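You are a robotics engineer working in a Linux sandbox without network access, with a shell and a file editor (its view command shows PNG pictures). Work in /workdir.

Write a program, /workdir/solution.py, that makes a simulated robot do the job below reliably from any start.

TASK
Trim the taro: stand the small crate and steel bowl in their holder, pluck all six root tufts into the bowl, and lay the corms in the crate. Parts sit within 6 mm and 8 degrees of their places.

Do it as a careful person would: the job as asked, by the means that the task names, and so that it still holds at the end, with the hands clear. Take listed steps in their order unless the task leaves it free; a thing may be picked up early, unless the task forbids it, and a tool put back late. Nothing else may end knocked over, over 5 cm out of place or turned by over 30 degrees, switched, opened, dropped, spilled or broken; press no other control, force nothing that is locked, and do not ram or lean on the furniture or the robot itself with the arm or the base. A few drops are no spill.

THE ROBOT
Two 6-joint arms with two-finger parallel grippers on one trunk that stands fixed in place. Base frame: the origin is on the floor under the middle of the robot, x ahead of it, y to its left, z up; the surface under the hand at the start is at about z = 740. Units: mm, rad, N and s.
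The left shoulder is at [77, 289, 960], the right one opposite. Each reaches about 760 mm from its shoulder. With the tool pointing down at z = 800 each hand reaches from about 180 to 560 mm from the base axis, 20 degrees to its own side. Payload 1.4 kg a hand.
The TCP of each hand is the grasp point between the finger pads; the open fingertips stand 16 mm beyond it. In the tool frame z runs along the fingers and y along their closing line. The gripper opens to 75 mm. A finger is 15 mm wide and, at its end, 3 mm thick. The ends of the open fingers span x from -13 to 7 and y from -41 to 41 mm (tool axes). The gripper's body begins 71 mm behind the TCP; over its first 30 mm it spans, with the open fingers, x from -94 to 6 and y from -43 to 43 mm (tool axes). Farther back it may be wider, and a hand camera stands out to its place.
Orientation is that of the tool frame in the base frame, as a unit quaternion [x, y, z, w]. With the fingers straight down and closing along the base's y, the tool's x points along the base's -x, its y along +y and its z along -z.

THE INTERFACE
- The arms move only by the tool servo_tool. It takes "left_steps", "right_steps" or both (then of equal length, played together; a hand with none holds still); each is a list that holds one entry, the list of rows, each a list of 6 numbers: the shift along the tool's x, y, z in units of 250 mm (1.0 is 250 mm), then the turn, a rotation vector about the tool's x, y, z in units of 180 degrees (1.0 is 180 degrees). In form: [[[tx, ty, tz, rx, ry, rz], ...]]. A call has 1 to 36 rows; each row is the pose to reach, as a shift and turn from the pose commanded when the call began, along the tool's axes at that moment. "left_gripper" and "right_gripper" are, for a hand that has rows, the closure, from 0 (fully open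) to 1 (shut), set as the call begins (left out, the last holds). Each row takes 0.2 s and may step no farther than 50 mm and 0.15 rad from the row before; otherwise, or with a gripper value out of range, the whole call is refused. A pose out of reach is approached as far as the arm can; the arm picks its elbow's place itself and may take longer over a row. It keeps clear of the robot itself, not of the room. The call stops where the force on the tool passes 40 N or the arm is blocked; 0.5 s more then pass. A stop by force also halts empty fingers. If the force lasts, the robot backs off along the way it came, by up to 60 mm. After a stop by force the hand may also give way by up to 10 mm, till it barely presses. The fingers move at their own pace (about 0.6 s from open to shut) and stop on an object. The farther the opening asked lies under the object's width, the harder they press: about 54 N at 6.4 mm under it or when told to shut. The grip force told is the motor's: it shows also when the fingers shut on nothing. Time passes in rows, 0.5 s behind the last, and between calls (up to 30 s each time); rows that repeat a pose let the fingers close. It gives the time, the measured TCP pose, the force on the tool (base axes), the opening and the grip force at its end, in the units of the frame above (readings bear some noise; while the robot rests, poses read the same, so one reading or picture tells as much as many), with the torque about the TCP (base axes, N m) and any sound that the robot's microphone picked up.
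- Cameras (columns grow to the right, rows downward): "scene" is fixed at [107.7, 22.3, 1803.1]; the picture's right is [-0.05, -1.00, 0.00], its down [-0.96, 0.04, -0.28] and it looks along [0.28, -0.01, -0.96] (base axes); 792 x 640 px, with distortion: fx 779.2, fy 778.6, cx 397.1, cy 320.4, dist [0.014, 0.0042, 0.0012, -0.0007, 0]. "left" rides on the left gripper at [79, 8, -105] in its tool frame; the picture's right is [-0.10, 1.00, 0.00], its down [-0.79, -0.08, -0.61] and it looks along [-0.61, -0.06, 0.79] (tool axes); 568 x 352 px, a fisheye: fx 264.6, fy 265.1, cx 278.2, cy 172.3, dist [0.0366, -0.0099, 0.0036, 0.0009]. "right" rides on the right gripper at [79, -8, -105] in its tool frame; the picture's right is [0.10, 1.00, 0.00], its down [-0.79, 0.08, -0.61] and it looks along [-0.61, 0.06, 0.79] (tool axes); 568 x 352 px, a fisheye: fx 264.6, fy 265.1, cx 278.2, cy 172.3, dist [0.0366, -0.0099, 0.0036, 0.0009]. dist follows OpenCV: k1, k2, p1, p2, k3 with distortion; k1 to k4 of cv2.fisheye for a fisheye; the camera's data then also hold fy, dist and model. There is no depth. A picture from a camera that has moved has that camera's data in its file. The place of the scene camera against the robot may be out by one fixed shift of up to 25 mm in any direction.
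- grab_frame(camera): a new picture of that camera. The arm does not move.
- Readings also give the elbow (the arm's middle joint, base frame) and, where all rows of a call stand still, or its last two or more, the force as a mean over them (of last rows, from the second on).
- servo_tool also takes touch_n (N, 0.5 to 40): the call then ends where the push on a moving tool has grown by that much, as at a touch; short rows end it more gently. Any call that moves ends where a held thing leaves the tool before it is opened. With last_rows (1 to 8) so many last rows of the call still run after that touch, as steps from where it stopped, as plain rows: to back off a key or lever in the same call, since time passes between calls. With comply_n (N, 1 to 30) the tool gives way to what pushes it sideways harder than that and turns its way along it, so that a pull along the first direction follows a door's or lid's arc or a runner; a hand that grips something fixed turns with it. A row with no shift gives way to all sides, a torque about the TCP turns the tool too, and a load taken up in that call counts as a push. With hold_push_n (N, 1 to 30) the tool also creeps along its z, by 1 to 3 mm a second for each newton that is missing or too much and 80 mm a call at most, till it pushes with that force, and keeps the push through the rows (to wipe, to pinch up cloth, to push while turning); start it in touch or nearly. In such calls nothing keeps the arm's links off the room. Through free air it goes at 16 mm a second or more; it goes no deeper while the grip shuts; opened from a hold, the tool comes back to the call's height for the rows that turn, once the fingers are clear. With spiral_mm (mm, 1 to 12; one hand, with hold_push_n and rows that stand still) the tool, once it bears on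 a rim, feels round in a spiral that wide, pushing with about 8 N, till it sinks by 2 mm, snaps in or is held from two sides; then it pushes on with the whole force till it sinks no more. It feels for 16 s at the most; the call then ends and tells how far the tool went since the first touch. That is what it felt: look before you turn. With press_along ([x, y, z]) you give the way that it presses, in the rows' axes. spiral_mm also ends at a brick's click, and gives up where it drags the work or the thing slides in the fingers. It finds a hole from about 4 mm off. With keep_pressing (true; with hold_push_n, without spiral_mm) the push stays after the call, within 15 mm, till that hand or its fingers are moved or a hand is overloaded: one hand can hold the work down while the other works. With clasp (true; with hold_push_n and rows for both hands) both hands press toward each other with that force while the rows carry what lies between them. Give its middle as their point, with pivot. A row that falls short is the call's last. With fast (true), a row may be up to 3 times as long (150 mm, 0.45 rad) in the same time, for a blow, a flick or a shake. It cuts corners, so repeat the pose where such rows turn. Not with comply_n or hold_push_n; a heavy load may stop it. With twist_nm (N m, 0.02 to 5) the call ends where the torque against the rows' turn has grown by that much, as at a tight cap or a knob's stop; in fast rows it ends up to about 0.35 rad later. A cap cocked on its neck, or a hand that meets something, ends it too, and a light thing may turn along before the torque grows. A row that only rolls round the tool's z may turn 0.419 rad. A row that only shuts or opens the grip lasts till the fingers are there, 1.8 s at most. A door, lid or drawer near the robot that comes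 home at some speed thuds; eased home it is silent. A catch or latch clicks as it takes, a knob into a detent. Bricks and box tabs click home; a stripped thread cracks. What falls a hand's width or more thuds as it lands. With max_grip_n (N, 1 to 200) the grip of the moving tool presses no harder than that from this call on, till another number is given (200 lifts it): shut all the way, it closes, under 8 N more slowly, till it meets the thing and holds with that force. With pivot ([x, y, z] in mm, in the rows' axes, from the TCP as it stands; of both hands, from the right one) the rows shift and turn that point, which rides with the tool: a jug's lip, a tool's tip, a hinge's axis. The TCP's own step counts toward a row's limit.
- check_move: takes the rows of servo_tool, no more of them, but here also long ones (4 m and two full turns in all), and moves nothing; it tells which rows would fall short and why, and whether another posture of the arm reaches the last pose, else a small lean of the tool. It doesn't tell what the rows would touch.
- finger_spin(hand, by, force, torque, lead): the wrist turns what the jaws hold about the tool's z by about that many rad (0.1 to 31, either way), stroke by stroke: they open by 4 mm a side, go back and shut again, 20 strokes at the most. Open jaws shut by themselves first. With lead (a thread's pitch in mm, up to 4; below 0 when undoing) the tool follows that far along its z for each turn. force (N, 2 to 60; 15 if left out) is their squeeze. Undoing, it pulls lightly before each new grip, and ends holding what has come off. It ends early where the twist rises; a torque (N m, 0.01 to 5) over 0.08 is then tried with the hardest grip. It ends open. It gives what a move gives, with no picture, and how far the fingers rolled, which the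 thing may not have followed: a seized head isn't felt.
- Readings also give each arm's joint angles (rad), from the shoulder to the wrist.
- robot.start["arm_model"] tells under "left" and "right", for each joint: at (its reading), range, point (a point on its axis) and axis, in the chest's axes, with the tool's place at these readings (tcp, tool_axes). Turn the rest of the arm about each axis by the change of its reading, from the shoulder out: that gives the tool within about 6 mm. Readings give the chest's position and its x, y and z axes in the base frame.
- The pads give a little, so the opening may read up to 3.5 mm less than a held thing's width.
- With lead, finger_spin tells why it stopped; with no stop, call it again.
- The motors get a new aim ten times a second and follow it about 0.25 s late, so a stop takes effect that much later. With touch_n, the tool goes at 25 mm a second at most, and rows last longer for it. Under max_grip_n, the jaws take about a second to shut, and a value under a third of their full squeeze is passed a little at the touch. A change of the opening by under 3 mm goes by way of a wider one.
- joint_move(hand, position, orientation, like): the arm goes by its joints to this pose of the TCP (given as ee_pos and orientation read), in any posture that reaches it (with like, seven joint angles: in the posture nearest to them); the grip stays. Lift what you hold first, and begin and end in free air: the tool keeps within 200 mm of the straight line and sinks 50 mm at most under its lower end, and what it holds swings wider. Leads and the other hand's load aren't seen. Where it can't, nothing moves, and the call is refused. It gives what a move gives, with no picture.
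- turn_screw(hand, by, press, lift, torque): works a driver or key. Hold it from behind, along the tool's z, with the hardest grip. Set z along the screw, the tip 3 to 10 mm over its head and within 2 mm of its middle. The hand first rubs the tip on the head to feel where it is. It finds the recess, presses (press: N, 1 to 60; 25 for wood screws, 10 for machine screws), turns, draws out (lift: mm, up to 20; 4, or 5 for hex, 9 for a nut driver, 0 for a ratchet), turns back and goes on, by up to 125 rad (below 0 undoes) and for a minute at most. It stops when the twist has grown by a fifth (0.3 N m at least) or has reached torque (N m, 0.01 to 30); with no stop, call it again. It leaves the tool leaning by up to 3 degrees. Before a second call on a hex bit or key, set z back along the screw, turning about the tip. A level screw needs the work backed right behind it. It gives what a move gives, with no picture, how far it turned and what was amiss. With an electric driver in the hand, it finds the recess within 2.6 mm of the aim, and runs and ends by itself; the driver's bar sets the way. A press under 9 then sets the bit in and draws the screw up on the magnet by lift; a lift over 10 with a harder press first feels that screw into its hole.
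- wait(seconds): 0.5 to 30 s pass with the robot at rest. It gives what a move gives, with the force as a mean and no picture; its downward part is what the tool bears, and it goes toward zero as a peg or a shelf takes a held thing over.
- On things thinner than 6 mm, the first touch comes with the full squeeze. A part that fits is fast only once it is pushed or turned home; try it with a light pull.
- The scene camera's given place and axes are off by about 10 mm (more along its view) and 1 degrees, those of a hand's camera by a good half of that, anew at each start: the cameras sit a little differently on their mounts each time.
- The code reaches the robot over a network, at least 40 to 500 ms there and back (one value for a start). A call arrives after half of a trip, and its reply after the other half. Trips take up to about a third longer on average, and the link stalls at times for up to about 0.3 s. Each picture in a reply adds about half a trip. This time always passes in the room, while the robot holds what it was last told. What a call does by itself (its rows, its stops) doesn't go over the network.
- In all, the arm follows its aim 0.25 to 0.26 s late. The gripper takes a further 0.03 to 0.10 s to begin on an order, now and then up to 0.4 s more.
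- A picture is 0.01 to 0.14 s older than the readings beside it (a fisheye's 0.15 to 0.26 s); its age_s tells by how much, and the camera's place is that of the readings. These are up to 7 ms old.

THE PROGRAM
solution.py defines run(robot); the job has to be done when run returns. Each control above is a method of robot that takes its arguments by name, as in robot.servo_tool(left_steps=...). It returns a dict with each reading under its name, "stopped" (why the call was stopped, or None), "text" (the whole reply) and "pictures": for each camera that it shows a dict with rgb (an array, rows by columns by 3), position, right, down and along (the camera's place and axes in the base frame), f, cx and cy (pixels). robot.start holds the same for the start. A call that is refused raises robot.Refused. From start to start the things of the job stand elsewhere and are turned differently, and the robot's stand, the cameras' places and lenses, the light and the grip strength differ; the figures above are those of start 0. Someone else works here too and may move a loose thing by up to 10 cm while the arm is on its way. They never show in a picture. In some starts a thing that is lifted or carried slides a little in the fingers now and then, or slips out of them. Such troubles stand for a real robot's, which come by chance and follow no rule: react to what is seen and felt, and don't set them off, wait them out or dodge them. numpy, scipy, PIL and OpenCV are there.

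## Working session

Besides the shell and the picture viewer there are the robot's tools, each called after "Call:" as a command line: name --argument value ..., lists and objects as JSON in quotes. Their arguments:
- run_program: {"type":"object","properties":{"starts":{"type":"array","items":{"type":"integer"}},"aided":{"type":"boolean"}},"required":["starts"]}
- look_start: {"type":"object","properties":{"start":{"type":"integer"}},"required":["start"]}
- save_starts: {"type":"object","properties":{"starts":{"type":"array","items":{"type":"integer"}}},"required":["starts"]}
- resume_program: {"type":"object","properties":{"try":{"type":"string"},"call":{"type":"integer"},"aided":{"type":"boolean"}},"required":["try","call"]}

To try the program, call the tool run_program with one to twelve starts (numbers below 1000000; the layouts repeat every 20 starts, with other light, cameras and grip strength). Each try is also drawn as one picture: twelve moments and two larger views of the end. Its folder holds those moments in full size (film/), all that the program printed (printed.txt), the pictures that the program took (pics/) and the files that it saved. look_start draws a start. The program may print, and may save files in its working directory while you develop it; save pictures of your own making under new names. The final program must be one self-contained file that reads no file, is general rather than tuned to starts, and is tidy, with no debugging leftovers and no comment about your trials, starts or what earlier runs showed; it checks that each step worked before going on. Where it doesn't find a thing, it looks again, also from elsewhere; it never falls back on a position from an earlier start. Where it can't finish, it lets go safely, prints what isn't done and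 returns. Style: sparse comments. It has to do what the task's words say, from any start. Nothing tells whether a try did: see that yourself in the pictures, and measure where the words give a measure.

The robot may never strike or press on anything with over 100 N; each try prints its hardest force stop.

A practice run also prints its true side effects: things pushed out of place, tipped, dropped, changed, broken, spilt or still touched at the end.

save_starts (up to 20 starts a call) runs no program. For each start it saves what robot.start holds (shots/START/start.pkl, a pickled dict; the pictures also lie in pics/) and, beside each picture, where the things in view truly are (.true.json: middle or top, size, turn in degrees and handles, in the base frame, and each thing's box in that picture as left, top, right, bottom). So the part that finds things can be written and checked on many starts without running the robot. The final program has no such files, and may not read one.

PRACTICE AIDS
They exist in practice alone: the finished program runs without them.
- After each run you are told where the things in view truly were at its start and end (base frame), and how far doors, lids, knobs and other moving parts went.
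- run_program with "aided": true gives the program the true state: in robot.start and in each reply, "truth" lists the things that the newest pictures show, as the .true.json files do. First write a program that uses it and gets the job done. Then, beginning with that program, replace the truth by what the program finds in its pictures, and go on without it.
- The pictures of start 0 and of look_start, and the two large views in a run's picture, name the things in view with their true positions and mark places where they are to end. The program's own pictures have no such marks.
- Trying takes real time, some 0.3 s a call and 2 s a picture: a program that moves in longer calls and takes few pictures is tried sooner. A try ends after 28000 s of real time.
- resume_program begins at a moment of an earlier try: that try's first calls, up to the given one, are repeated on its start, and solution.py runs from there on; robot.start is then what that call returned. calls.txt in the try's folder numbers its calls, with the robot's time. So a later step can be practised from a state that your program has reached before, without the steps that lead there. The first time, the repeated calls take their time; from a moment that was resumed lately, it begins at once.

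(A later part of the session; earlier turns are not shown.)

```bash
cd /workdir && cat src/5_move.py
```

```text
# ---------------------------------------------------------------- moving

class Arm:
    """Joint readings q, the motors' aim, and the load with its pose `hold` in the tool's frame."""
    FRICTION = np.array([4.0, 7.0, 3.5, 5.0, 4.5, 5.0]) / 1000
    FRICTION_PER_NM = np.array([0.0, 0.7, 1.0, 4.0, 6.0, 6.0]) / 1000
    STIFFNESS = np.array([80.0, 80.0, 80.0, 10.0, 10.0, 10.0])
    DROOP = np.array([0.0, 0.0, -3.0, 0.0, 0.0, 0.0]) / 1000

    def __init__(self, hand):
        self.hand, self.q, self.aim, self.gap = hand, None, None, OPEN
        self.carry(None)

    def carry(self, load, hold=None):
        self.load, self.hold, self.held_gap, self.weight = load, hold, self.gap, load.weight if load else 0.0

    def burden(self, q):
        return self.weight * levers(self.hand, q, 6, self.hold[:3, 3]) if self.load else 0.0

    def sag(self, q):
        """How far the aim must lie from the posture q to bear the load."""
        return self.DROOP - self.burden(q) / self.STIFFNESS

    def friction(self, q):
        return self.FRICTION + self.FRICTION_PER_NM * np.abs(gravity_torque(self.hand, q) + self.burden(q))

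    @property
    def lead(self):
        """The part of the aim that bears on the joints' friction."""
        return self.aim - self.q - self.sag(self.q)

    @property
    def posture(self):
        return self.q, np.tanh((self.aim - self.q) / 0.002), gravity_torque(self.hand, self.q)

    def spheres(self, gap=None):
        tool = gripper_spheres(self.hand, self.gap if gap is None else gap)
        return np.vstack([tool, moved(self.hold, self.load.spheres)]) if self.load else tool


class Motion:
    """Moves the arms to true poses, making up for their offsets and their friction."""

    def __init__(self, robot):
        self.robot, self.cal, self.plan = robot, Calibration(), Planner()
        self.arm = {hand: Arm(hand) for hand in SIDE}
        self.heard, self.calibrated = "", False
        self.read(robot.start)
        for arm in self.arm.values():
            arm.aim = arm.q.copy()

    def read(self, reply):
        self.heard += str(reply.get("heard", ""))
        for hand, arm in self.arm.items():
            arm.q, arm.gap = np.delete(reply[f"{hand}_joint angles"], 2), reply[f"{hand}_finger_gap"]

    def tool(self, hand):
        return self.cal.tool(hand, self.arm[hand].posture)

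    def joints(self, hand):
        return ik(hand, self.tool(hand))[0]

    def held(self, hand):
        return self.tool(hand) @ self.arm[hand].hold

    def beside(self, hand, load=True):
        """The spheres of the other arm."""
        arm = self.arm[OTHER[hand]]
        return arm_spheres(arm.hand, self.joints(arm.hand), arm.spheres() if load else gripper_spheres(arm.hand, arm.gap))

    def servo(self, aims, **options):
        """Plays rows of joint aims; raises a Setback where an arm is stopped or loses its load."""
        count = len(next(iter(aims.values())))
        for part in np.array_split(np.arange(count), (count + 35) // 36):
            steps = {}
            for hand, rows in aims.items():
                d = untwist(inv(fk(hand, self.arm[hand].aim)) @ fk(hand, rows[part]))
                steps[f"{hand}_steps"] = [(d / np.repeat([250, np.pi], 3)).tolist()]
            try:
                reply = self.robot.servo_tool(**steps, **options)
            except self.robot.Refused as refusal:
                raise Setback(f"a move was refused: {refusal}") from refusal
            self.read(reply)
            trouble = reply["stopped"] or next((key for key in reply if "out of reach" in key), None)
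            for hand, rows in aims.items():
                self.arm[hand].aim = self.arm[hand].q.copy() if trouble else rows[part[-1]]
            for arm in self.arm.values():
                if arm.load and arm.gap < 0.45 * arm.held_gap:
                    trouble = f"the {arm.load.name} slipped from the {arm.hand} hand"
                    arm.carry(None)
            if trouble:
                raise Setback(trouble)

    def aims_along(self, hand, legs):
        """Aims for legs of true joint angles that begin where the arm stands."""
        arm, path = self.arm[hand], np.vstack(legs)
        first = arm.q + arm.sag(arm.q) - self.joints(hand)
        last = self.cal.offset(hand, path[-1]) + arm.sag(path[-1])
        gone = np.r_[0, np.cumsum(norm(np.diff(path, axis=0)) + 1e-9)]
        path = path + first + np.outer(gone / gone[-1], last - first)
        aims, lead, friction = [arm.aim], arm.lead, arm.friction(path[-1])
        for step, q in zip(np.diff(path, axis=0), path[1:]):
            lead = np.clip(lead + 8 * step, -friction, friction)
            aims.append(q + lead)
        aims, ends = np.clip(aims, Q_LOW + 0.003, Q_HIGH - 0.003), np.cumsum([len(leg) for leg in legs])
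        return [aims[max(a - 1, 0):b] for a, b in zip(np.r_[0, ends], ends)]

    @staticmethod
    def paced(hand, aims, step):
        """Rows along a path of aims that go `step` mm at most, and gather and lose speed gently."""
        T = fk(hand, aims)
        d = untwist(inv(T[:-1]) @ T[1:])
        turned = np.maximum(norm(d[:, 3:]), np.abs(np.diff(aims, axis=0)).max(1))
        effort = np.r_[0, np.cumsum(np.maximum(norm(d[:, :3]) / step, turned / min(0.135, step / 150)) + 1e-9)]
        for count in itertools.count(2):
            middles = np.arange(count) + 0.5
            speed = np.minimum(1, min(0.8, 13 / step) * np.minimum(middles, count - middles))
            if speed.sum() >= effort[-1]:
                at = np.cumsum(speed) / speed.sum() * effort[-1]
                return list(np.column_stack([np.interp(at, effort, a) for a in aims.T]))

    def follow(self, ways, step, rest=0, **options):
        """Moves each hand along its legs, and then rests for some rows."""
        rows = {hand: sum((self.paced(hand, aims, step) for aims in self.aims_along(hand, legs)), [])
                for hand, legs in ways.items()}
        count = max(len(r) for r in rows.values()) + rest
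        self.servo({hand: np.array(r + r[-1:] * (count - len(r))) for hand, r in rows.items()}, **options)

    def go(self, hand, T, gap=None, margin=20.0, rest=0):
        """Takes a free way to the pose T, and sets the opening on the way."""
        arm = self.arm[hand]
        tool = arm.spheres(None if gap is None else max(gap, arm.gap))
        legs = self.plan.route(hand, self.joints(hand), ik(hand, T)[0], tool, self.beside(hand), margin, arm.hold)
        self.follow({hand: legs}, 32 if arm.load else 45, rest, **({} if gap is None else {f"{hand}_gripper": 1 - gap / OPEN}))

    def slide(self, goals, step=14.0, rest=0):
        """Moves each hand straight to its pose."""
        self.follow({hand: [ik(hand, line(self.tool(hand), T))[0]] for hand, T in goals.items()}, step, rest)

    def settle(self, hand, T, tolerance=1.5, point=np.eye(4), lever=60.0):
        """Corrects the hand's pose till a point that rides with it is as at T; gives what is left of the error."""
        arm, weights = self.arm[hand], np.repeat([1, lever], 3)
        for attempt in range(5):
            miss = untwist(inv(self.tool(hand) @ point) @ T @ point) * weights
            if norm(miss) < tolerance + 0.25 * attempt or attempt == 4:
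                return norm(miss[:3])
            J = (untwist(inv(fk(hand, arm.q) @ point) @ fk(hand, arm.q + 1e-4 * np.eye(6)) @ point) * weights / 1e-4).T
            options, friction = [], arm.friction(arm.q)
            for free in itertools.product((0, 1), repeat=6):
                A = J * free
                step = np.linalg.solve(A.T @ A + 1200 * np.eye(6), A.T @ miss)
                reversals = norm(J.T) * friction @ (step * arm.lead < 0)
                options.append((norm(miss - J @ step) + 0.08 * reversals + 0.03 * sum(free), step))
            step = min(options, key=lambda o: o[0])[1]
            step = step / max(1, np.abs(step).max() / 0.04)
            slack = np.sign(step) * np.clip(0.85 * friction - np.sign(step) * arm.lead, 0, 2 * friction)
            aim = np.clip(arm.aim + step + slack, Q_LOW + 0.003, Q_HIGH - 0.003)
            self.servo({hand: arm.aim + np.outer([0.55, 0.9, 1, 1], aim - arm.aim)})

    def grip(self, hand, gap):
        """Sets the opening and gives the one that is reached."""
        self.servo({hand: self.arm[hand].aim[None]}, **{f"{hand}_gripper": 1 - np.clip(gap, 0, OPEN) / OPEN})
        return self.arm[hand].gap

    def snap(self, hand, mask_other=True):
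        arm = self.arm[hand]
        picture = self.robot.grab_frame(camera=hand)["pictures"][hand]
        view = View(picture, hand, arm.posture, arm.gap, self.cal.gain[hand])
        view.T = self.cal.camera(hand, arm.posture)
        view.beside = self.beside(hand, load=False) if mask_other else (np.zeros((0, 3)), np.zeros(0))
        view.mask_robot(self.cal.mount[hand], *view.beside)
        return view

    def viewpoints(self, hand, target, distances, rolls, above=0.2):
        """Tool poses whose camera has a point somewhat above its picture's middle, and the lines from there to the camera."""
        swing, tilt, roll, distance = combos(np.linspace(-0.9, 0.9, 5), np.linspace(-0.45, 1.2, 12), rolls, distances)
        T = pointing(np.zeros(3), bearing(hand, target) + swing, tilt, roll)
        camera = T @ self.cal.mount[hand]
        out = -distance[:, None] * (camera[:, :3, :3] @ unit([0, -above, 1]))
        T[:, :3, 3] = target + out - camera[:, :3, 3]
        return T, out

    def look(self, hand, points, distance, apart=None, steepness=2.0):
        """A view of some points from about that distance, steep and from another side than the point `apart`."""
        points, arm = np.atleast_2d(points), self.arm[hand]
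        target = points.mean(0)
        T, out = self.viewpoints(hand, target, distance * np.array([1, 1.2, 1.45, 1.75, 2.1]), np.linspace(-1.8, 1.8, 9), 0.36)
        cost = 0.3 * norm(ik(hand, T)[0] - self.joints(hand)) + 3 * norm(out) / distance + 4 * steepness * (1 - unit(out)[:, 2]) ** 2
        cost += 8 * hidden(apply(inv(T @ self.cal.mount[hand]), points)).mean(1)
        if apart is not None:
            cost += 25 * np.maximum(unit(out) @ unit(apart - target) - 0.82, 0)
        centres, radii = self.beside(hand)
        cost = self.plan.rate(hand, [(T, arm.spheres(OPEN) + [0, 0, 0, 15])], cost, other=(centres, radii + 30))
        self.go(hand, T[cheapest(cost, "look from")], rest=2 * (arm.gap > OPEN - 3))
        if arm.gap <= OPEN - 3:
            self.grip(hand, OPEN)
        return self.snap(hand)

    @staticmethod
    def overhead(hand, azimuth):
        """A high pose near the shoulder; the azimuth counts outward."""
        azimuth = azimuth * SIDE[hand]
        return pointing(shoulder(hand) + [215 * np.cos(azimuth), 215 * np.sin(azimuth), 25], azimuth, -0.05)

    def park(self, hand, gap=None):
        if norm((self.overhead(hand, 0.5) - self.tool(hand))[:3, 3]) > 40:
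            self.go(hand, self.overhead(hand, 0.5), gap)

    def sweep(self):
        """Views of the whole table, from both hands."""
        views = []
        self.park("right")
        for hand in SIDE:
            for azimuth in (-0.9, -0.2, 0.5):
                self.go(hand, self.overhead(hand, azimuth), OPEN, rest=2)
                views.append(self.snap(hand))
        return views

    def tour(self, hand, target):
        """Views of a point from postures that differ widely."""
        T, out = self.viewpoints(hand, target, (260, 330, 400), np.linspace(-1.7, 1.7, 7))
        cost = self.plan.rate(hand, [(T, self.arm[hand].spheres() + [0, 0, 0, 15])],
                              np.where(unit(out)[:, 2] > 0.55, 0, np.inf), other=self.beside(hand), enough=len(T))
        q, chosen, views = ik(hand, T)[0] * [2, 2, 2, 1.5, 2, 1], [cheapest(cost, "see the holder from")], []
        while len(chosen) < 6:
            chosen.append(np.argmin(0.15 * cost - cdist(q, q[chosen]).min(1)))
        for i in sorted(chosen, key=lambda i: q[i, 5]):
            self.go(hand, T[i], rest=2)
            views.append(self.snap(hand))
        self.park(hand)
        return views

    def calibrate(self):
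        """Finds the holder, learns the arms' errors from views of it, and gives these views."""
        cal = self.cal = Calibration()
        views = self.sweep()
        if not cal.find_holder(views):
            views += [self.look(hand, np.array([520, 0, TABLE_Z]), 330) for hand in SIDE]
            if not cal.find_holder(views):
                raise Setback("the holder is not in sight")
        self.plan.things[1:] = [Holder(cal.holder()), Card(cal.holder() @ shift(70, 0, 0), 750)]
        views = self.tour("left", cal.holder()[:3, 3]) + self.tour("right", cal.holder()[:3, 3]) + views
        if not cal.learn(views):
            raise Setback("the views of the holder do not agree")
        self.plan.of_kind(Holder)[0].T, self.plan.floor = cal.holder(), TABLE_Z
        for hand in SIDE:
            self.plan.offset[hand] = cal.offset(hand, np.array([0.3, 0.7, 1.4, 0.7, 1.5, 0.0]))
        self.calibrated = True
        return views
```

```bash
cd /workdir && sed -n 1,420p src/6_job.py
```

```text
# ---------------------------------------------------------------- grips

def tool_turns(hand, p):
    """A spread of tool poses at a point."""
    swing, tilt, roll = combos(np.linspace(-1.2, 1.2, 5), np.linspace(-0.3, 1.05, 10), np.linspace(-2, 2, 15))
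    return pointing(p, bearing(hand, p) + swing, tilt, roll)


def tuft_grips(hand, thing):
    """Grips on a loose tuft, or on a corm's tuft along its root and across the corm's short axis."""
    if isinstance(thing, Tuft):
        G = tool_turns(hand, thing.at)
        aside, back, i = combos([0, 5], [0, 3, 6], np.arange(len(G)))
        return G[i] @ shift(3 - aside, 0, -6 - back), 2 * lean(G[i]) ** 2 + (aside + back) / 2
    at = apply(thing.T, thing.tuft)
    G, out = tool_turns(hand, at), unit(at - thing.at)
    forward, closing = G[:, :3, 0] @ out, G[:, :3, 1]
    G = G @ shift(3 + 4 * forward ** 3, 0, -9.5)
    body = pose(at - max(norm(thing.tuft), TUFT_OUT - 2) * out, thing.T[:3, :3])
    fingers = apply(inv(body) @ G, finger_points(24, (16, 3, -13)).reshape(-1, 3))
    free = Corm(thing.T).distance(fingers.reshape(-1, 3)).reshape(len(G), -1).min(1) + 1
    cost = 2 * (1 + G[:, :3, 2] @ out) + 8 * (closing @ out) ** 2 + (closing @ thing.T[:3, 0]) ** 2 + 3 * closing[:, 2] ** 2
    return G, np.where(free > 0, cost + 2 * np.exp(-np.abs(free) / 2) + 3 * np.maximum(forward, 0) ** 4, np.inf)


def corm_grips(hand, corm, up):
    """Grips across a corm's short axis, best with the vertical as `up` in the tool's frame."""
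    G = tool_turns(hand, corm.at)
    closing = G[:, :3, 1]
    askew = np.abs(closing @ corm.T[:3, 0])
    fits = askew < 0.5 if corm.tuft is None else (askew < 0.85) & (np.abs(closing @ corm.T[:3, :3] @ unit(corm.tuft)) < 0.7)
    G = shift(0, 0, 2 + 16 * np.abs(closing[:, 2])) @ G @ shift(3, 0, -1)
    return G, np.where(fits, 10 * askew ** 2 + 3 * norm(G[:, 2, :3] - up) ** 2 + 6 * closing[:, 2] ** 2, np.inf)


def wall_grips(thing):
    """Grips on the wall of the crate or the bowl, in its own frame."""
    tilts = np.linspace(-1.2, 1.2, 13)
    if isinstance(thing, Bowl):
        around, tilt, flip = combos(np.linspace(0, 2 * np.pi, 24, endpoint=False), tilts, [0, np.pi])
        rim = rz(around) @ shift(BOWL_RIM - 1.5, 0, BOWL_HEIGHT) @ ry(np.arctan2(BOWL_RIM - BOWL_FOOT, BOWL_HEIGHT))
        return rim @ pointing([0, 0, -11], np.pi / 2, tilt, flip), tilt ** 2
    side, along, tilt, flip = combos(np.arange(4), np.linspace(-1, 1, 7), tilts, [0, np.pi])
    out, along = (CRATE[side % 2] - CRATE_WALL) / 2, along * (CRATE[1 - side % 2] / 2 - 28)
    G = rz(side * np.pi / 2) @ pointing(np.c_[out, along, np.full(len(out), CRATE[2] - 14)], np.pi / 2, tilt, flip)
    return G, tilt ** 2 + (along / 55) ** 2 + out / 60


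def way_in(thing, grip):
    """The foot's corner under the grip, and the poses by which it goes in first and is drawn to the rim for the rest to follow."""
    if isinstance(thing, Crate):
        side = np.copysign([1, 1, 0], grip)
        corner = side * CRATE / 2
    else:
        side = unit(grip * [1, 1, 0])
        corner = side * BOWL_FOOT
    tipped = shift(corner) @ twist(np.r_[0, 0, 0, 0.06 * np.cross(UP, side)]) @ shift(-corner)
    way = [shift(out * side + z * UP) @ tipped for out, z in ((-7, RIM_HEIGHT + 8), (-7, 3), (6, 2))]
    return corner, np.array(way + [shift(4 * side - UP)])


def cost_of_reach(hand, p):
    return np.maximum(norm((p - shoulder(hand))[..., :2]) - 470, 0) / 60


class Handling(Motion):
    """Takes things and puts them down, looking before each grip."""

    def refit(self, thing, views):
        """Updates a thing's pose from close views; raises a Setback if the last doesn't show it there."""
        for seen in [views[-1:]] + [views] * (len(views) > 1):
            if isinstance(thing, Tuft):
                at, share = fit_tuft(seen, thing.at)
                T = shift(at)
            elif isinstance(thing, Corm):
                T, share = fit_corm(seen, thing.T)
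            else:
                T, share = fit_vessel(seen, thing, thing.T, free=thing.at[2] > TABLE_Z + 2.5 or lean(thing.T) > 0.015)
            note('  refit',thing.name,len(seen),'share %.2f'%share,T[:3,3]-thing.at) #dev
            if share < thing.sure / (1 + self.plan.whim / 3) or norm(T[:3, 3] - thing.at) > 25:
                raise Setback(f"the {thing.name} is not where it was")
        thing.T = T
        if isinstance(thing, Corm) and not thing.bare:
            score = find_tuft(views, thing)
            note('  tuft score %.2f'%score) #dev
        check(self, thing, views[-1]) #dev

    def rate_grips(self, hand, thing, G, cost, gap, later=()):
        tool = gripper_spheres(hand, gap)
        stages = [(G, tool), (G @ shift(0, 0, -45), tool), (shift(0, 0, 20) @ G, tool)] + [(T, tool) for T in later]
        skip = [thing] if isinstance(thing, (Corm, Tuft)) else []
        return self.plan.rate(hand, stages, cost, skip)

    def take(self, hand, thing, choose, gap, widths, anchor):
        """Grips a thing at the pose that `choose` gives and lifts it; `anchor` gives the point that the grip follows."""
        self.park(OTHER[hand])
        views = [self.look(hand, apply(thing.T, thing.spheres[:, :3]), 170 + thing.reach * 0.8, apply(choose(), [79, 0, -150]))]
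        self.refit(thing, views)
        for _ in range(3):
            G = choose()
            before, turned = anchor(), heading(thing.T)
            self.go(hand, G @ shift(0, 0, -45), gap, 15, rest=2)
            views.append(self.snap(hand))
            self.refit(thing, views)
            if norm(anchor() - before) < 14:
                break
            note('  choose anew',anchor()-before) #dev
        G = shift(anchor()) @ rz(wrap(heading(thing.T) - turned) * isinstance(thing, Crate)) @ shift(-before) @ G
        if norm(untwist(inv(self.tool(hand)) @ G)[:2]) > 5:
            self.slide({hand: G @ shift(0, 0, -38)})
        self.slide({hand: G})
        if self.settle(hand, G) > max(5, gap / 9):
            raise Setback(f"something keeps the fingers from the {thing.name}")
        T = self.tool(hand)
        self.shut(hand, thing, inv(T) @ thing.T, widths)
        self.plan.things.remove(thing)
        self.slide({hand: shift(0, 0, 20) @ T})

    def shut(self, hand, thing, hold, widths):
        self.heard = ""
        gap = self.grip(hand, 0)
        note('  shut',hand,thing.name,gap) #dev
        if not widths[0] < gap < widths[1]:
            self.grip(hand, widths[1] + 12)
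            raise Setback(f"the grip on the {thing.name} failed")
        self.arm[hand].carry(thing, hold)

    def release(self, hand, back=35):
        """Opens a little and draws the hand back; the load stays where it is."""
        arm = self.arm[hand]
        thing, T = arm.load, self.tool(hand)
        thing.T = self.held(hand)
        arm.carry(None)
        self.grip(hand, arm.gap + (9 if isinstance(thing, Corm) else 20))
        self.slide({hand: T @ shift(0, 0, -back)}, rest=2)
        return thing

    def free_spots(self, radius, spacing):
        """Points of the table with that much room around them, and the room beyond it."""
        x, y = combos(np.arange(-200, 250, spacing), np.arange(-560, 561, spacing))
        P = apply(self.cal.holder(), np.c_[x, y, np.zeros(len(x))])
        around = np.vstack([circle(r, 8, 12) for r in np.linspace(radius - 20, 0, 4)])
        room = self.plan.distance(P[:, None] + around).min(1) - 20
        good = (room > 0) & (P[:, 0] > 195 + radius) & (x > radius - 240)
        return P[good], room[good]

    def corm_places(self, hand, P, cost):
        """Tool poses that lay the held corm, or else a ball of its size, with its middle at one of the points P, and their costs."""
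        arm, turns = self.arm[hand], tool_turns(hand, P.mean(0))
        turns[:, :3, 3] = 0
        turns = turns[np.abs(turns[:, 2, 1]) < 0.5]
        awkward = 2 * turns[:, 2, 1] ** 2 + 0.5 * lean(turns) ** 2
        hold, gap, load = shift(-3, 0, 2), 2 * CORM_SHORT, balls(np.zeros(3), CORM_SHORT + 3)
        if arm.load:
            hold, gap, load = arm.hold, arm.gap, arm.load.spheres
            lying = (turns @ hold)[:, :3, :3]
            awkward += 8 * lying[:, 2, 0] ** 2 + 1.5 * self.crate.holds(P[0]) * (lying[:, :, 0] @ self.crate.T[:3, 0]) ** 2
            if arm.load.tuft is not None:
                awkward += 10 * (1 - unit(lying @ arm.load.tuft)[:, 2])
        i, j = combos(np.arange(len(P)), np.arange(len(turns)))
        G = shift(P[i] - (turns @ hold)[j, :3, 3]) @ turns[j]
        reached = ik(hand, G, self.plan.offset[hand])[1] > 0
        reached[0] = True
        G, cost = G[reached], (cost[i] + awkward[j])[reached]
        opened, loaded = gripper_spheres(hand, gap + 9), np.vstack([gripper_spheres(hand, gap), moved(hold, load)])
        stages = [(G, opened), (shift(0, 0, 7) @ G, loaded), (shift(0, 0, 30) @ G, loaded), (G @ shift(0, 0, -35), opened)]
        return G, self.plan.rate(hand, stages, cost)

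    def lay(self, hand, P, cost):
        """Lays the load with its middle at one of the points P."""
        arm = self.arm[hand] #dev
        G, cost = self.corm_places(hand, P, cost)
        G = G[cheapest(cost, "lay the corm at")]
        note('  lay',hand,'cost %.1f'%cost.min(),apply(inv(self.cal.holder()),(G@arm.hold)[:3,3]),'lean %.0f'%np.degrees(lean(G))) #dev
        self.park(OTHER[hand])
        self.go(hand, shift(0, 0, 30) @ G, margin=15)
        self.settle(hand, shift(0, 0, 30) @ G, 3.0)
        self.slide({hand: G}, 10)
        self.plan.things.append(self.release(hand))
        return self.plan.things[-1]

    def lay_aside(self, hand, later=None):
        """Lays the held corm or tuft on a free spot of the table, best one that both hands or else the hand `later` reach."""
        P, room = self.free_spots(45, 22)
        cost = cost_of_reach(hand, P) + np.minimum(cost_of_reach(OTHER[hand], P), 3) + 3 * np.exp(-room / 12)
        cost += norm(P - self.tool(hand)[:3, 3]) / 300 + (3 * cost_of_reach(later, P) if later else 0)
        best = np.argsort(cost)[:30]
        thing = self.lay(hand, P[best] + UP * self.arm[hand].load.radius, cost[best])
        thing.T = shift(*thing.at[:2], TABLE_Z + thing.radius - 1) @ rz(heading(thing.T))
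        thing.tuft = None if thing.tuft is None else UP * TUFT_OUT
        self.refit(thing, [self.snap(hand)])

    def take_corm(self, hand, corm, up=-UP):
        def choose():
            G, cost = corm_grips(hand, corm, up)
            return G[cheapest(self.rate_grips(hand, corm, G, cost, CORM_OPENING), "grip the corm at")]

        self.take(hand, corm, choose, CORM_OPENING, Corm.widths, lambda: corm.at)

    def corm_grip_cost(self, hand, corm):
        return self.rate_grips(hand, corm, *corm_grips(hand, corm, -UP), CORM_OPENING).min()

    def set_down(self, hand, T, way=()):
        """Takes the held crate or bowl through the poses of a way onto the pose T, and lets go."""
        arm = self.arm[hand]
        for stop in way or [T]:
            self.slide({hand: stop @ inv(arm.hold)}, 7)
            note('  way',untwist(inv(T)@stop)[:3],untwist(inv(T)@self.held(hand))*[1,1,1,57,57,57]) #dev
        arm.weight = 0.0
        self.slide({hand: shift(0, 0, -3) @ T @ inv(arm.hold)}, 7)
        note('  down',untwist(inv(T)@self.held(hand))*[1,1,1,57,57,57]) #dev
        thing = self.release(hand, 45)
        thing.T = T
        self.plan.things.append(thing)

    def let_go(self, hand):
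        """Lowers the load straight down and opens."""
        spheres = moved(self.held(hand), self.arm[hand].load.spheres)
        room = np.minimum(self.plan.distance(spheres[:, :3]), spheres[:, 2] - TABLE_Z) - spheres[:, 3]
        self.slide({hand: shift(0, 0, -max(room.min(), 0)) @ self.tool(hand)}, 8)
        if room.min() < 5:
            self.plan.things.append(self.release(hand))

    def stand_aside(self, hand):
        """Stands the held crate or bowl on a free spot of the table within easy reach."""
        arm = self.arm[hand]
        P, room = self.free_spots(arm.load.reach - 20, 30)
        cost = cost_of_reach(hand, P) + 2 * np.exp(-room / 15) + norm(P - self.held(hand)[:3, 3]) / 150
        i, yaw = combos(np.argsort(cost)[:40], np.linspace(0, 2 * np.pi, 24, endpoint=False))
        T = shift(P[i]) @ rz(yaw)
        G = T @ inv(arm.hold)
        stages = [(shift(0, 0, 20) @ G, arm.spheres()), (G, gripper_spheres(hand, 30)), (G @ shift(0, 0, -45), gripper_spheres(hand, 30))]
        best = cheapest(self.plan.rate(hand, stages, cost[i]), f"stand the {arm.load.name} at")
        self.go(hand, stages[0][0][best])
        self.set_down(hand, T[best])


# ---------------------------------------------------------------- the job

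class Job(Handling):
    def __init__(self, robot):
        super().__init__(robot)
        self.crate = self.bowl = self.card = None
        self.seated, self.in_bowl = set(), np.zeros((0, 3))
        self.plucks, self.searches, self.trimmed = 0, 0, False

    def seat_of(self, thing):
        return self.cal.holder() @ shift(thing.place)

    @property
    def corms(self):
        return self.plan.of_kind(Corm)

    def tufts_astray(self):
        """How many of the tufts that were plucked are seen neither in the bowl nor loose, while it matters."""
        plucked = sum(corm.tuft is None for corm in self.corms) * (self.plucks > 0 and not self.trimmed)
        return plucked - len(self.in_bowl) - len(self.plan.of_kind(Tuft))

    def survey(self, views):
        """Finds all things anew, looking from more places while some are missing."""
        extra = [(-60, 140), (-90, 430), (-190, 60), (140, 400)]
        inside = []
        for vessel in (self.crate, self.bowl):
            if type(vessel) in self.seated:
                views = views + [self.look_into(vessel)]
                inside += corms_in(views[-1], vessel)
                if vessel is self.bowl:
                    self.in_bowl = tufts_in(views[-1], vessel)
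        while True:
            try:
                self.note_things(Survey(views, self.cal.holder()), inside)
                if len(self.corms) >= CORM_COUNT and self.tufts_astray() <= 0 or not extra:
                    return
            except Setback:
                if not extra:
                    raise
            x, y = extra.pop(0)
            for hand, side in SIDE.items():
                self.park(OTHER[hand])
                views = views + [self.look(hand, apply(self.cal.holder(), [x, side * y, 0]), 300)]

    def note_things(self, survey, inside):
        self.card = self.card or survey.card()
        survey.leave_out(self.card)
        self.crate, self.bowl = self.vessel(survey, Crate, self.crate), self.vessel(survey, Bowl, self.bowl)
        found = survey.corms(self.crate, self.bowl, inside)
        for corm in found:
            same = [old for old in self.corms if old.tuft is None and norm(old.at - corm.at) < 20]
            if same or self.trimmed:
                corm.tuft, corm.bare = None, self.trimmed or same[0].bare
        self.plan.things[2:] = [self.card, self.crate, self.bowl] + found
        if self.tufts_astray() > 0:
            self.plan.things += survey.tufts(self.crate, self.bowl)[:self.tufts_astray()]
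        note('survey',[(t.name,t.at.round().tolist(),getattr(t,'tuft',None) is not None,getattr(t,'bare',0)) for t in self.plan.things[3:]]) #dev

    def vessel(self, survey, kind, last):
        thing = survey.vessel(kind, last)
        if kind in self.seated and (thing is None or norm((thing.T - self.seat_of(kind))[:2, 3]) < 12):
            return kind(self.seat_of(kind))
        if thing is None:
            raise Setback(f"the {kind.name} is not in sight")
        self.seated.discard(kind)
        return thing

    def look_into(self, thing, hand=None):
        hand = hand or thing.hand
        self.park(OTHER[hand])
        view = self.look(hand, apply(thing.T, thing.inside), 130 + thing.reach * 0.8, steepness=12)
        self.cal.locate(view, learn=False)
        return view

    def seat(self, thing):
        """Stands the crate or the bowl in its place of the holder, with the other hand's camera watching."""
        hand, seat = thing.hand, self.seat_of(thing)
        arm, watcher = self.arm[hand], OTHER[hand]
        seats = seat @ rz(np.linspace(0, 2 * np.pi, 2 if isinstance(thing, Crate) else 24, endpoint=False))
        grips, awkward = wall_grips(thing)
        goal = None

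        def choose():
            nonlocal goal
            near = np.argsort(np.where(ik(hand, thing.T @ grips, self.plan.offset[hand])[1] > 0, awkward, np.inf))[:300]
            i, j = combos(near, np.arange(len(seats)))
            G, H = thing.T @ grips[i], seats[j] @ grips[i]
            far = 0.2 * norm(ik(hand, G)[0] - ik(hand, H)[0])
            cost = self.rate_grips(hand, thing, G, awkward[i] + far, WALL_OPENING, [H, shift(0, 0, 30) @ H, H @ shift(0, 0, -45)])
            goal = seats[j[cost.argmin()]] if np.isfinite(cost).any() else None
            if goal is None:
                cost = self.rate_grips(hand, thing, G, awkward[i], WALL_OPENING)
            note('  wall grip',thing.name,'cost %.1f'%cost.min(),goal is not None,'lean %.0f'%np.degrees(lean(G[cost.argmin()]))) #dev
            return G[cheapest(cost, f"grip the {thing.name} at")]

        self.take(hand, thing, choose, WALL_OPENING, thing.widths, lambda: apply(thing.T, 40 * UP))
        if goal is None:
            self.stand_aside(hand)
            return
        corner, way = way_in(thing, inv(arm.hold)[:3, 3])
        hover, *way = goal @ way
        self.go(hand, hover @ inv(arm.hold))
        for attempt in range(3):
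            self.settle(hand, hover @ inv(arm.hold), 3.0, arm.hold @ shift(corner), 90)
            outline = apply(goal, thing.spheres[:, :3])
            views = [self.snap(watcher) if attempt else self.look(watcher, outline, 280, steepness=1), self.snap(hand)]
            for view in views:
                self.cal.locate(view)
            T, share = fit_vessel(views, thing, self.held(hand), free=True)
            note('  hover share %.2f'%share,'change',untwist(inv(self.held(hand))@T)*[1,1,1,57,57,57],'off',untwist(inv(hover)@T)*[1,1,1,57,57,57]) #dev
            thing.T = T; check(self, thing, views[-1]) #dev
            if share < 0.3:
                raise Setback(f"the {thing.name} has shifted in the fingers")
            arm.hold = inv(self.tool(hand)) @ T
            if norm(apply(T, corner) - apply(hover, corner)) + 80 * norm(untwist(inv(hover) @ T)[3:]) < 8:
                break
        self.set_down(hand, goal, way)
        if not self.is_seated(thing):
            raise Setback(f"the {thing.name} does not sit in its place")

    def is_seated(self, thing):
        """Looks at the crate or the bowl from several sides, and notes it if it stands flat within its rim."""
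        seat, views = self.seat_of(thing), [self.snap(OTHER[thing.hand])]
        outline = apply(seat, thing.spheres[:, :3])
        for hand in (thing.hand, OTHER[thing.hand]):
            self.park(OTHER[hand])
            views.append(self.look(hand, outline, 270))
            views.append(self.look(hand, outline, 270, views[-1].eye, steepness=1))
        for view in views:
            self.cal.locate(view)
        thing.T, share = fit_vessel(views, thing, thing.T, free=True)
        aside, raised = norm((thing.T - seat)[:2, 3]), apply(inv(seat) @ thing.T, thing.foot)[:, 2].max()
        askew = abs(wrap(heading(thing.T) - heading(seat), np.pi)) * isinstance(thing, Crate)
        note('  seated? share %.2f aside %.1f raised %.1f lean %.1f askew %.1f'%(share,aside,raised,np.degrees(lean(thing.T)),np.degrees(askew))) #dev
        check(self, thing, views[-1]) #dev
        if share > 0.3 and aside < 6 and raised < 5 and askew < 0.08:
            self.seated.add(type(thing))
        return type(thing) in self.seated

    def tuft_grip(self, hand, thing):
        """The best grip on a loose tuft or on a corm's tuft, and its cost."""
        G, cost = tuft_grips(hand, thing)
        cost = self.rate_grips(hand, thing, G, cost, TUFT_OPENING)
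        return G[cost.argmin()], cost.min()

    def take_tuft(self, hand, thing):
        """Lifts a loose tuft, or a corm by its tuft."""
        def anchor():
            if isinstance(thing, Corm) and thing.tuft is None:
                raise Setback("the corm's tuft is out of sight")
            return apply(thing.T, thing.tuft) if isinstance(thing, Corm) else thing.at

        def choose():
            anchor()
            G, cost = self.tuft_grip(hand, thing)
            cheapest(cost, "grip the tuft at")
            return G

        self.take(hand, thing, choose, TUFT_OPENING, Tuft.widths, anchor)

    def meeting(self):
        """A pose for the right hand with its corm, and the left hand's grip in the corm's frame."""
        right = self.arm["right"]
        out = unit(right.load.tuft)
        across = unit(np.cross(out, [1.0, 0, 0]))
        roll, pitch, flip = combos([-0.5, -0.25, 0, 0.25, 0.5], [-0.6, -0.3, 0, 0.3, 0.6], [0, np.pi])
        grips = pose(np.zeros(3), np.column_stack([np.cross(across, out), across, out])) @ rx(roll) @ ry(pitch) @ rz(flip) @ shift(3, 0, 0)
        opened, closed = gripper_spheres("left", OPEN), gripper_spheres("right", right.gap)
        free = np.array([(cdist(apply(G, opened[:, :3]), closed[:, :3]) - opened[:, 3:] - closed[:, 3]).min() for G in right.hold @ grips])
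        awkward = np.where(free > 2, 3 * roll ** 2 + 3 * pitch ** 2 + np.maximum(12 - free, 0), np.inf)
        x, y, z, azimuth, tilt, spin = combos([280, 340, 400, 460], [-80, 0, 80], [30, 60, 95, 135], np.linspace(0.4, 1.9, 4),
                                              np.linspace(0.4, 1.5, 4), np.linspace(-2, 2, 9))
        T = pointing(np.c_[x, y, z + TABLE_Z + 75], azimuth, tilt, spin)
        below = (T @ right.hold)[:, :3, 3]
        cost = z / 60 + 10 * np.exp(-self.plan.inland(below) / 30)
        cost += sum(1.5 * (norm((below - thing.at)[:, :2]) < thing.reach) for thing in (self.crate, self.bowl))
        reach = np.max([ik("left", T @ right.hold @ G, self.plan.offset["left"])[1] for G in grips[np.isfinite(awkward)]] + [0 * x], 0)
        cost = self.plan.rate("right", [(T, right.spheres() + [0, 0, 0, 5]), (T @ shift(0, 0, -45), closed)],
                              np.where(reach > 0.08, cost, np.inf), enough=200)
        i, j = combos(np.argsort(cost)[:300], np.arange(len(grips)))
        G = T[i] @ right.hold @ grips[j]
```

```bash
cd /workdir && sed -n 420,660p src/6_job.py
```

```text
        G = T[i] @ right.hold @ grips[j]
        cost = self.plan.rate("left", [(G, opened + [0, 0, 0, 8]), (G @ shift(0, 0, -55), opened + [0, 0, 0, 8])], cost[i] + awkward[j], enough=10)
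        best = cheapest(cost, "bring the hands together at")
        note('  meet cost %.1f'%cost[best],T[i[best],:3,3],azimuth[i[best]],tilt[i[best]],spin[i[best]],roll[j[best]],pitch[j[best]],ik('left',G[best])[0]) #dev
        return T[i[best]], grips[j[best]]

    def check_root(self):
        """Raises a Setback if the tuft in the right hand was heard to leave its corm."""
        right = self.arm["right"]
        if self.heard.rfind("pop") > self.heard.rfind("snap"):
            right.carry(Tuft(np.eye(4)), right.hold @ shift(right.load.tuft))
            self.plucks += 1
            raise Setback("the tuft came off before the corm was held")

    def pluck(self, corm):
        """The right hand lifts a corm by its tuft, the left takes the corm, and they draw apart."""
        left, right = self.arm["left"], self.arm["right"]
        self.take_tuft("right", corm)
        self.check_root()
        T, grip = self.meeting()
        self.go("right", T)
        self.go("left", self.held("right") @ grip @ shift(0, 0, -55), OPEN, 15, rest=2)
        self.check_root()
        T, share = fit_corm([self.snap("left", mask_other=False)], self.held("right"), held=True)
        note('  held share %.2f'%share,untwist(inv(self.held('right'))@T)) #dev
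        corm.T = T; check(self, corm, VIEWS[-1]) #dev
        if share < 0.25:
            raise Setback("the corm does not hang where it should")
        G = T @ grip
        self.slide({"left": G})
        if self.settle("left", G, 2.5) > 6:
            raise Setback("something keeps the fingers from the corm")
        self.shut("left", Corm(T), inv(self.tool("left")) @ T, Corm.widths)
        start, apart = {hand: self.tool(hand) for hand in SIDE}, (self.held("right") - self.held("left"))[:3, 3]
        out = T[:3, :3] @ unit(corm.tuft)
        for pull in (50, 80):
            self.slide({"right": shift(0.6 * pull * out) @ start["right"], "left": shift(-0.4 * pull * out) @ start["left"]}, 5)
            parted = norm((self.held("right") - self.held("left"))[:3, 3] - apart)
            note('  parted %.0f'%parted) #dev
            if parted > 25:
                break
        else:
            raise Setback("the tuft does not come off")
        left.load.bare = True
        self.plucks += 1
        right.carry(Tuft(T), right.hold @ shift(corm.tuft))
        self.drop_tuft()
        self.lay_aside("left")
        self.check_bowl()

    def drop_tuft(self):
        """Lets the held tuft go, low over a free part of the bowl's floor."""
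        arm = self.arm["right"]
        spots = np.vstack([circle(29, count=12), circle(15, count=6), np.zeros(3)])
        crowded = 8 * np.exp(-(cdist(spots[:, :2], (self.in_bowl - self.bowl.at)[:, :2]) / 22) ** 2).sum(1) - norm(spots) / 30
        turns = tool_turns("right", self.bowl.at)
        turns = turns[(np.abs(turns[:, 2, 1]) < 0.4) & (ik("right", shift(0, 0, 45) @ turns)[1] > -0.1)]
        turns[:, :3, 3] = 0
        i, j, z = combos(np.arange(len(spots)), np.arange(len(turns)), [42, 50, 60, 70])
        G = shift(self.bowl.at + spots[i] + np.outer(z, UP) - (turns @ arm.hold)[j, :3, 3]) @ turns[j]
        cost = crowded[i] + z / 12 + lean(G) ** 2 + 4 * G[:, 2, 1] ** 2 + 0.3 * norm(ik("right", G)[0] - self.joints("right"))
        opened = gripper_spheres("right", TUFT_OPENING) + [0, 0, 0, 4]
        cost = self.plan.rate("right", [(G, opened), (shift(0, 0, 40) @ G, opened), (G @ shift(0, 0, -35), opened)], cost)
        G = G[cheapest(cost, "reach the bowl at")]
        self.go("right", shift(0, 0, 40) @ G)
        self.slide({"right": G})
        hold = arm.hold #dev
        self.release("right")
        note('  tuft dropped',len(self.in_bowl)+1,'cost %.1f'%cost.min(),apply(inv(self.bowl.T),(G@hold)[:3,3]))  #dev

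    def check_bowl(self):
        """Raises a Setback unless the bowl holds a tuft more than before."""
        before, self.in_bowl = len(self.in_bowl), tufts_in(self.look_into(self.bowl), self.bowl)
        note('  in bowl',len(self.in_bowl),'after',before) #dev
        if len(self.in_bowl) <= before:
            raise Setback("the tuft is not seen in the bowl")

    def trim(self, corm):
        """Takes the next step toward this corm's being bare."""
        if corm.tuft is None:
            hand = min(SIDE, key=lambda hand: cost_of_reach(hand, corm.at))
            self.park(OTHER[hand])
            first = self.look(hand, corm.at, 200)
            self.refit(corm, [first, self.look(hand, corm.at, 200, first.eye)])
            corm.bare = corm.tuft is None
        elif np.isfinite(self.tuft_grip("right", corm)[1]):
            self.pluck(corm)
        else:
            hand = min(SIDE, key=lambda hand: self.corm_grip_cost(hand, corm))
            self.take_corm(hand, corm)
            self.lay_aside(hand, "right")

    def gather(self, loose):
        """Brings a loose tuft to the bowl; with none in sight, has the corms looked at anew."""
        self.searches += 1 if loose else 3
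        if not loose:
            for corm in self.corms:
                corm.bare = False
            raise Setback("a tuft is missing")
        tuft = loose[self.searches % len(loose)]
        if np.isfinite(self.tuft_grip("right", tuft)[1]):
            self.take_tuft("right", tuft)
            self.drop_tuft()
            self.check_bowl()
        else:
            self.take_tuft("left", tuft)
            self.lay_aside("left", "right")

    def crate_spots(self):
        """Points in the crate for the next corm and their costs: the empty cells first, the far row before the near."""
        x, y, z = combos(np.linspace(-45, 45, 7), np.linspace(-77, 77, 15), [0, 7, 14, 24, 40])
        P = apply(self.crate.T, np.c_[x, y, z + CRATE_FLOOR + CORM_SHORT - 1])
        cells = apply(self.cal.holder() @ shift(FRAME_AT), np.c_[CELLS, np.zeros(len(CELLS))])[:, :2]
        order = 1.5 * (CELLS[:, 0] < 0)
        for corm in self.corms:
            if self.crate.holds(corm.at):
                order[np.argmin(norm(cells - corm.at[:2]) + 20 * order)] += 8
        cost = (cdist(P[:, :2], cells) / 4 + order).min(1) + z / 4
        cost += 10 * (self.plan.distance(P + np.outer(7 - z, UP)) < CORM_SHORT + 1)
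        free = np.flatnonzero(self.plan.distance(P + 7 * UP) >= CORM_SHORT + 1)
        best = free[np.argsort(cost[free])[:220]]
        return P[best], cost[best]

    def crate_next(self, corms):
        """Lays one of the corms in the crate, or brings one within reach of the hand that can."""
        P, spot_cost = self.crate_spots()
        grip = {(hand, corm): self.corm_grip_cost(hand, corm) for hand in SIDE for corm in corms}
        place, up = {}, {}
        for hand in SIDE:
            G, cost = self.corm_places(hand, P, spot_cost)
            place[hand], up[hand] = cost.min(), G[cost.argmin(), 2, :3]
        cheapest(list(place.values()), "lay a corm in the crate")
        hand, corm = min(grip, key=lambda k: grip[k] + min(place[k[0]], 50) - 0.5 * min(grip[OTHER[k[0]], k[1]], 10))
        note('crate next',hand,corm.at,'grip %.1f'%grip[hand,corm],place) #dev
        if place[hand] > place[OTHER[hand]] + 8:
            self.take_corm(hand, corm)
            self.lay_aside(hand, OTHER[hand])
            return
        self.take_corm(hand, corm, up[hand])
        self.lay(hand, P, spot_cost)
        self.check_crate(hand)

    def check_crate(self, hand):
        """Notes where the corms lie in the crate; raises a Setback if one is missing."""
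        expected = [corm for corm in self.corms if self.crate.holds(corm.at)]
        seen = corms_in(self.look_into(self.crate, hand), self.crate)
        note('  in crate',len(seen),'of',len(expected)) #dev
        for corm in seen:
            corm.bare = True
        self.plan.things = [thing for thing in self.plan.things if thing not in expected] + seen
        if len(seen) < len(expected):
            raise Setback("the corm is not seen in the crate")

    def next_step(self):
        """Does the next thing that is left; False once there is none."""
        for thing in (self.crate, self.bowl):
            if type(thing) not in self.seated:
                note('SEAT',thing.name) #dev
                self.seat(thing)
                return True
        loose, untrimmed = self.plan.of_kind(Tuft), [corm for corm in self.corms if not corm.bare]
        outside = [corm for corm in self.corms if not self.crate.holds(corm.at)]
        note('STEP',len(loose),len(untrimmed),len(outside)) #dev
        if untrimmed:
            self.trim(min(untrimmed, key=lambda corm: abs(corm.at[1]) + 100 * self.plan.whim * self.plan.random.random()))
        elif len(self.in_bowl) < CORM_COUNT and (loose or self.plucks < CORM_COUNT) and self.searches < 8:
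            self.gather(loose)
        elif outside:
            self.trimmed = max(self.plucks, len(self.in_bowl)) >= CORM_COUNT
            self.crate_next(outside)
        else:
            return False
        return True

    def clear_hands(self):
        """Puts down what the hands hold and parks them."""
        left, right = self.arm["left"], self.arm["right"]
        if isinstance(left.load, Corm) and isinstance(right.load, Corm):
            self.release("left", 55)
        for hand, arm in self.arm.items():
            if not arm.load and self.calibrated and self.tool(hand)[2, 3] < 950:
                self.slide({hand: self.tool(hand) @ shift(0, 0, -30)})
        for arm in sorted((right, left), key=lambda arm: arm.load is not None):
            if isinstance(arm.load, Tuft) and arm is right:
                self.drop_tuft()
            elif isinstance(arm.load, (Corm, Tuft)):
                self.lay_aside(arm.hand)
            elif arm.load:
                self.stand_aside(arm.hand)
            self.park(arm.hand)

    def left_to_do(self):
        inside = sum(bool(self.crate.holds(corm.at)) for corm in self.corms)
        return ([f"the {kind.name} is not in the holder" for kind in (Crate, Bowl) if kind not in self.seated]
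                + [f"{len(self.in_bowl)} tufts are seen in the bowl"] * (len(self.in_bowl) < CORM_COUNT)
                + [f"{inside} corms are seen in the crate"] * (inside < CORM_COUNT))

    def work(self):
        """Works till a fresh look at the table shows nothing left to do."""
        fresh = surveyed = False
        for _ in range(70):
            try:
                if not surveyed:
                    self.clear_hands()
                    self.survey(self.sweep() if self.calibrated else self.calibrate())
                    fresh = surveyed = True
                if self.next_step():
                    fresh, self.plan.whim = False, 0.0
                elif fresh:
                    return
                else:
                    surveyed = False
            except (Setback, ValueError) as setback:
                print("Setback:", setback)
                if not isinstance(setback, Setback): note(traceback.format_exc()) #dev
                note('SETBACK',setback) #dev
                surveyed = False
                self.plan.whim += 0.7

    def finish(self):
        for _ in range(3):
            with suppress(Setback, ValueError):
                return self.clear_hands()
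        for hand, arm in list(self.arm.items()) * 6:
            with suppress(Setback):
                self.let_go(hand) if arm.load else self.park(hand)


def run(robot):
    job = Job(robot)
    job.work()
    job.finish()
    print("; ".join(job.left_to_do()) or "Done.")
```

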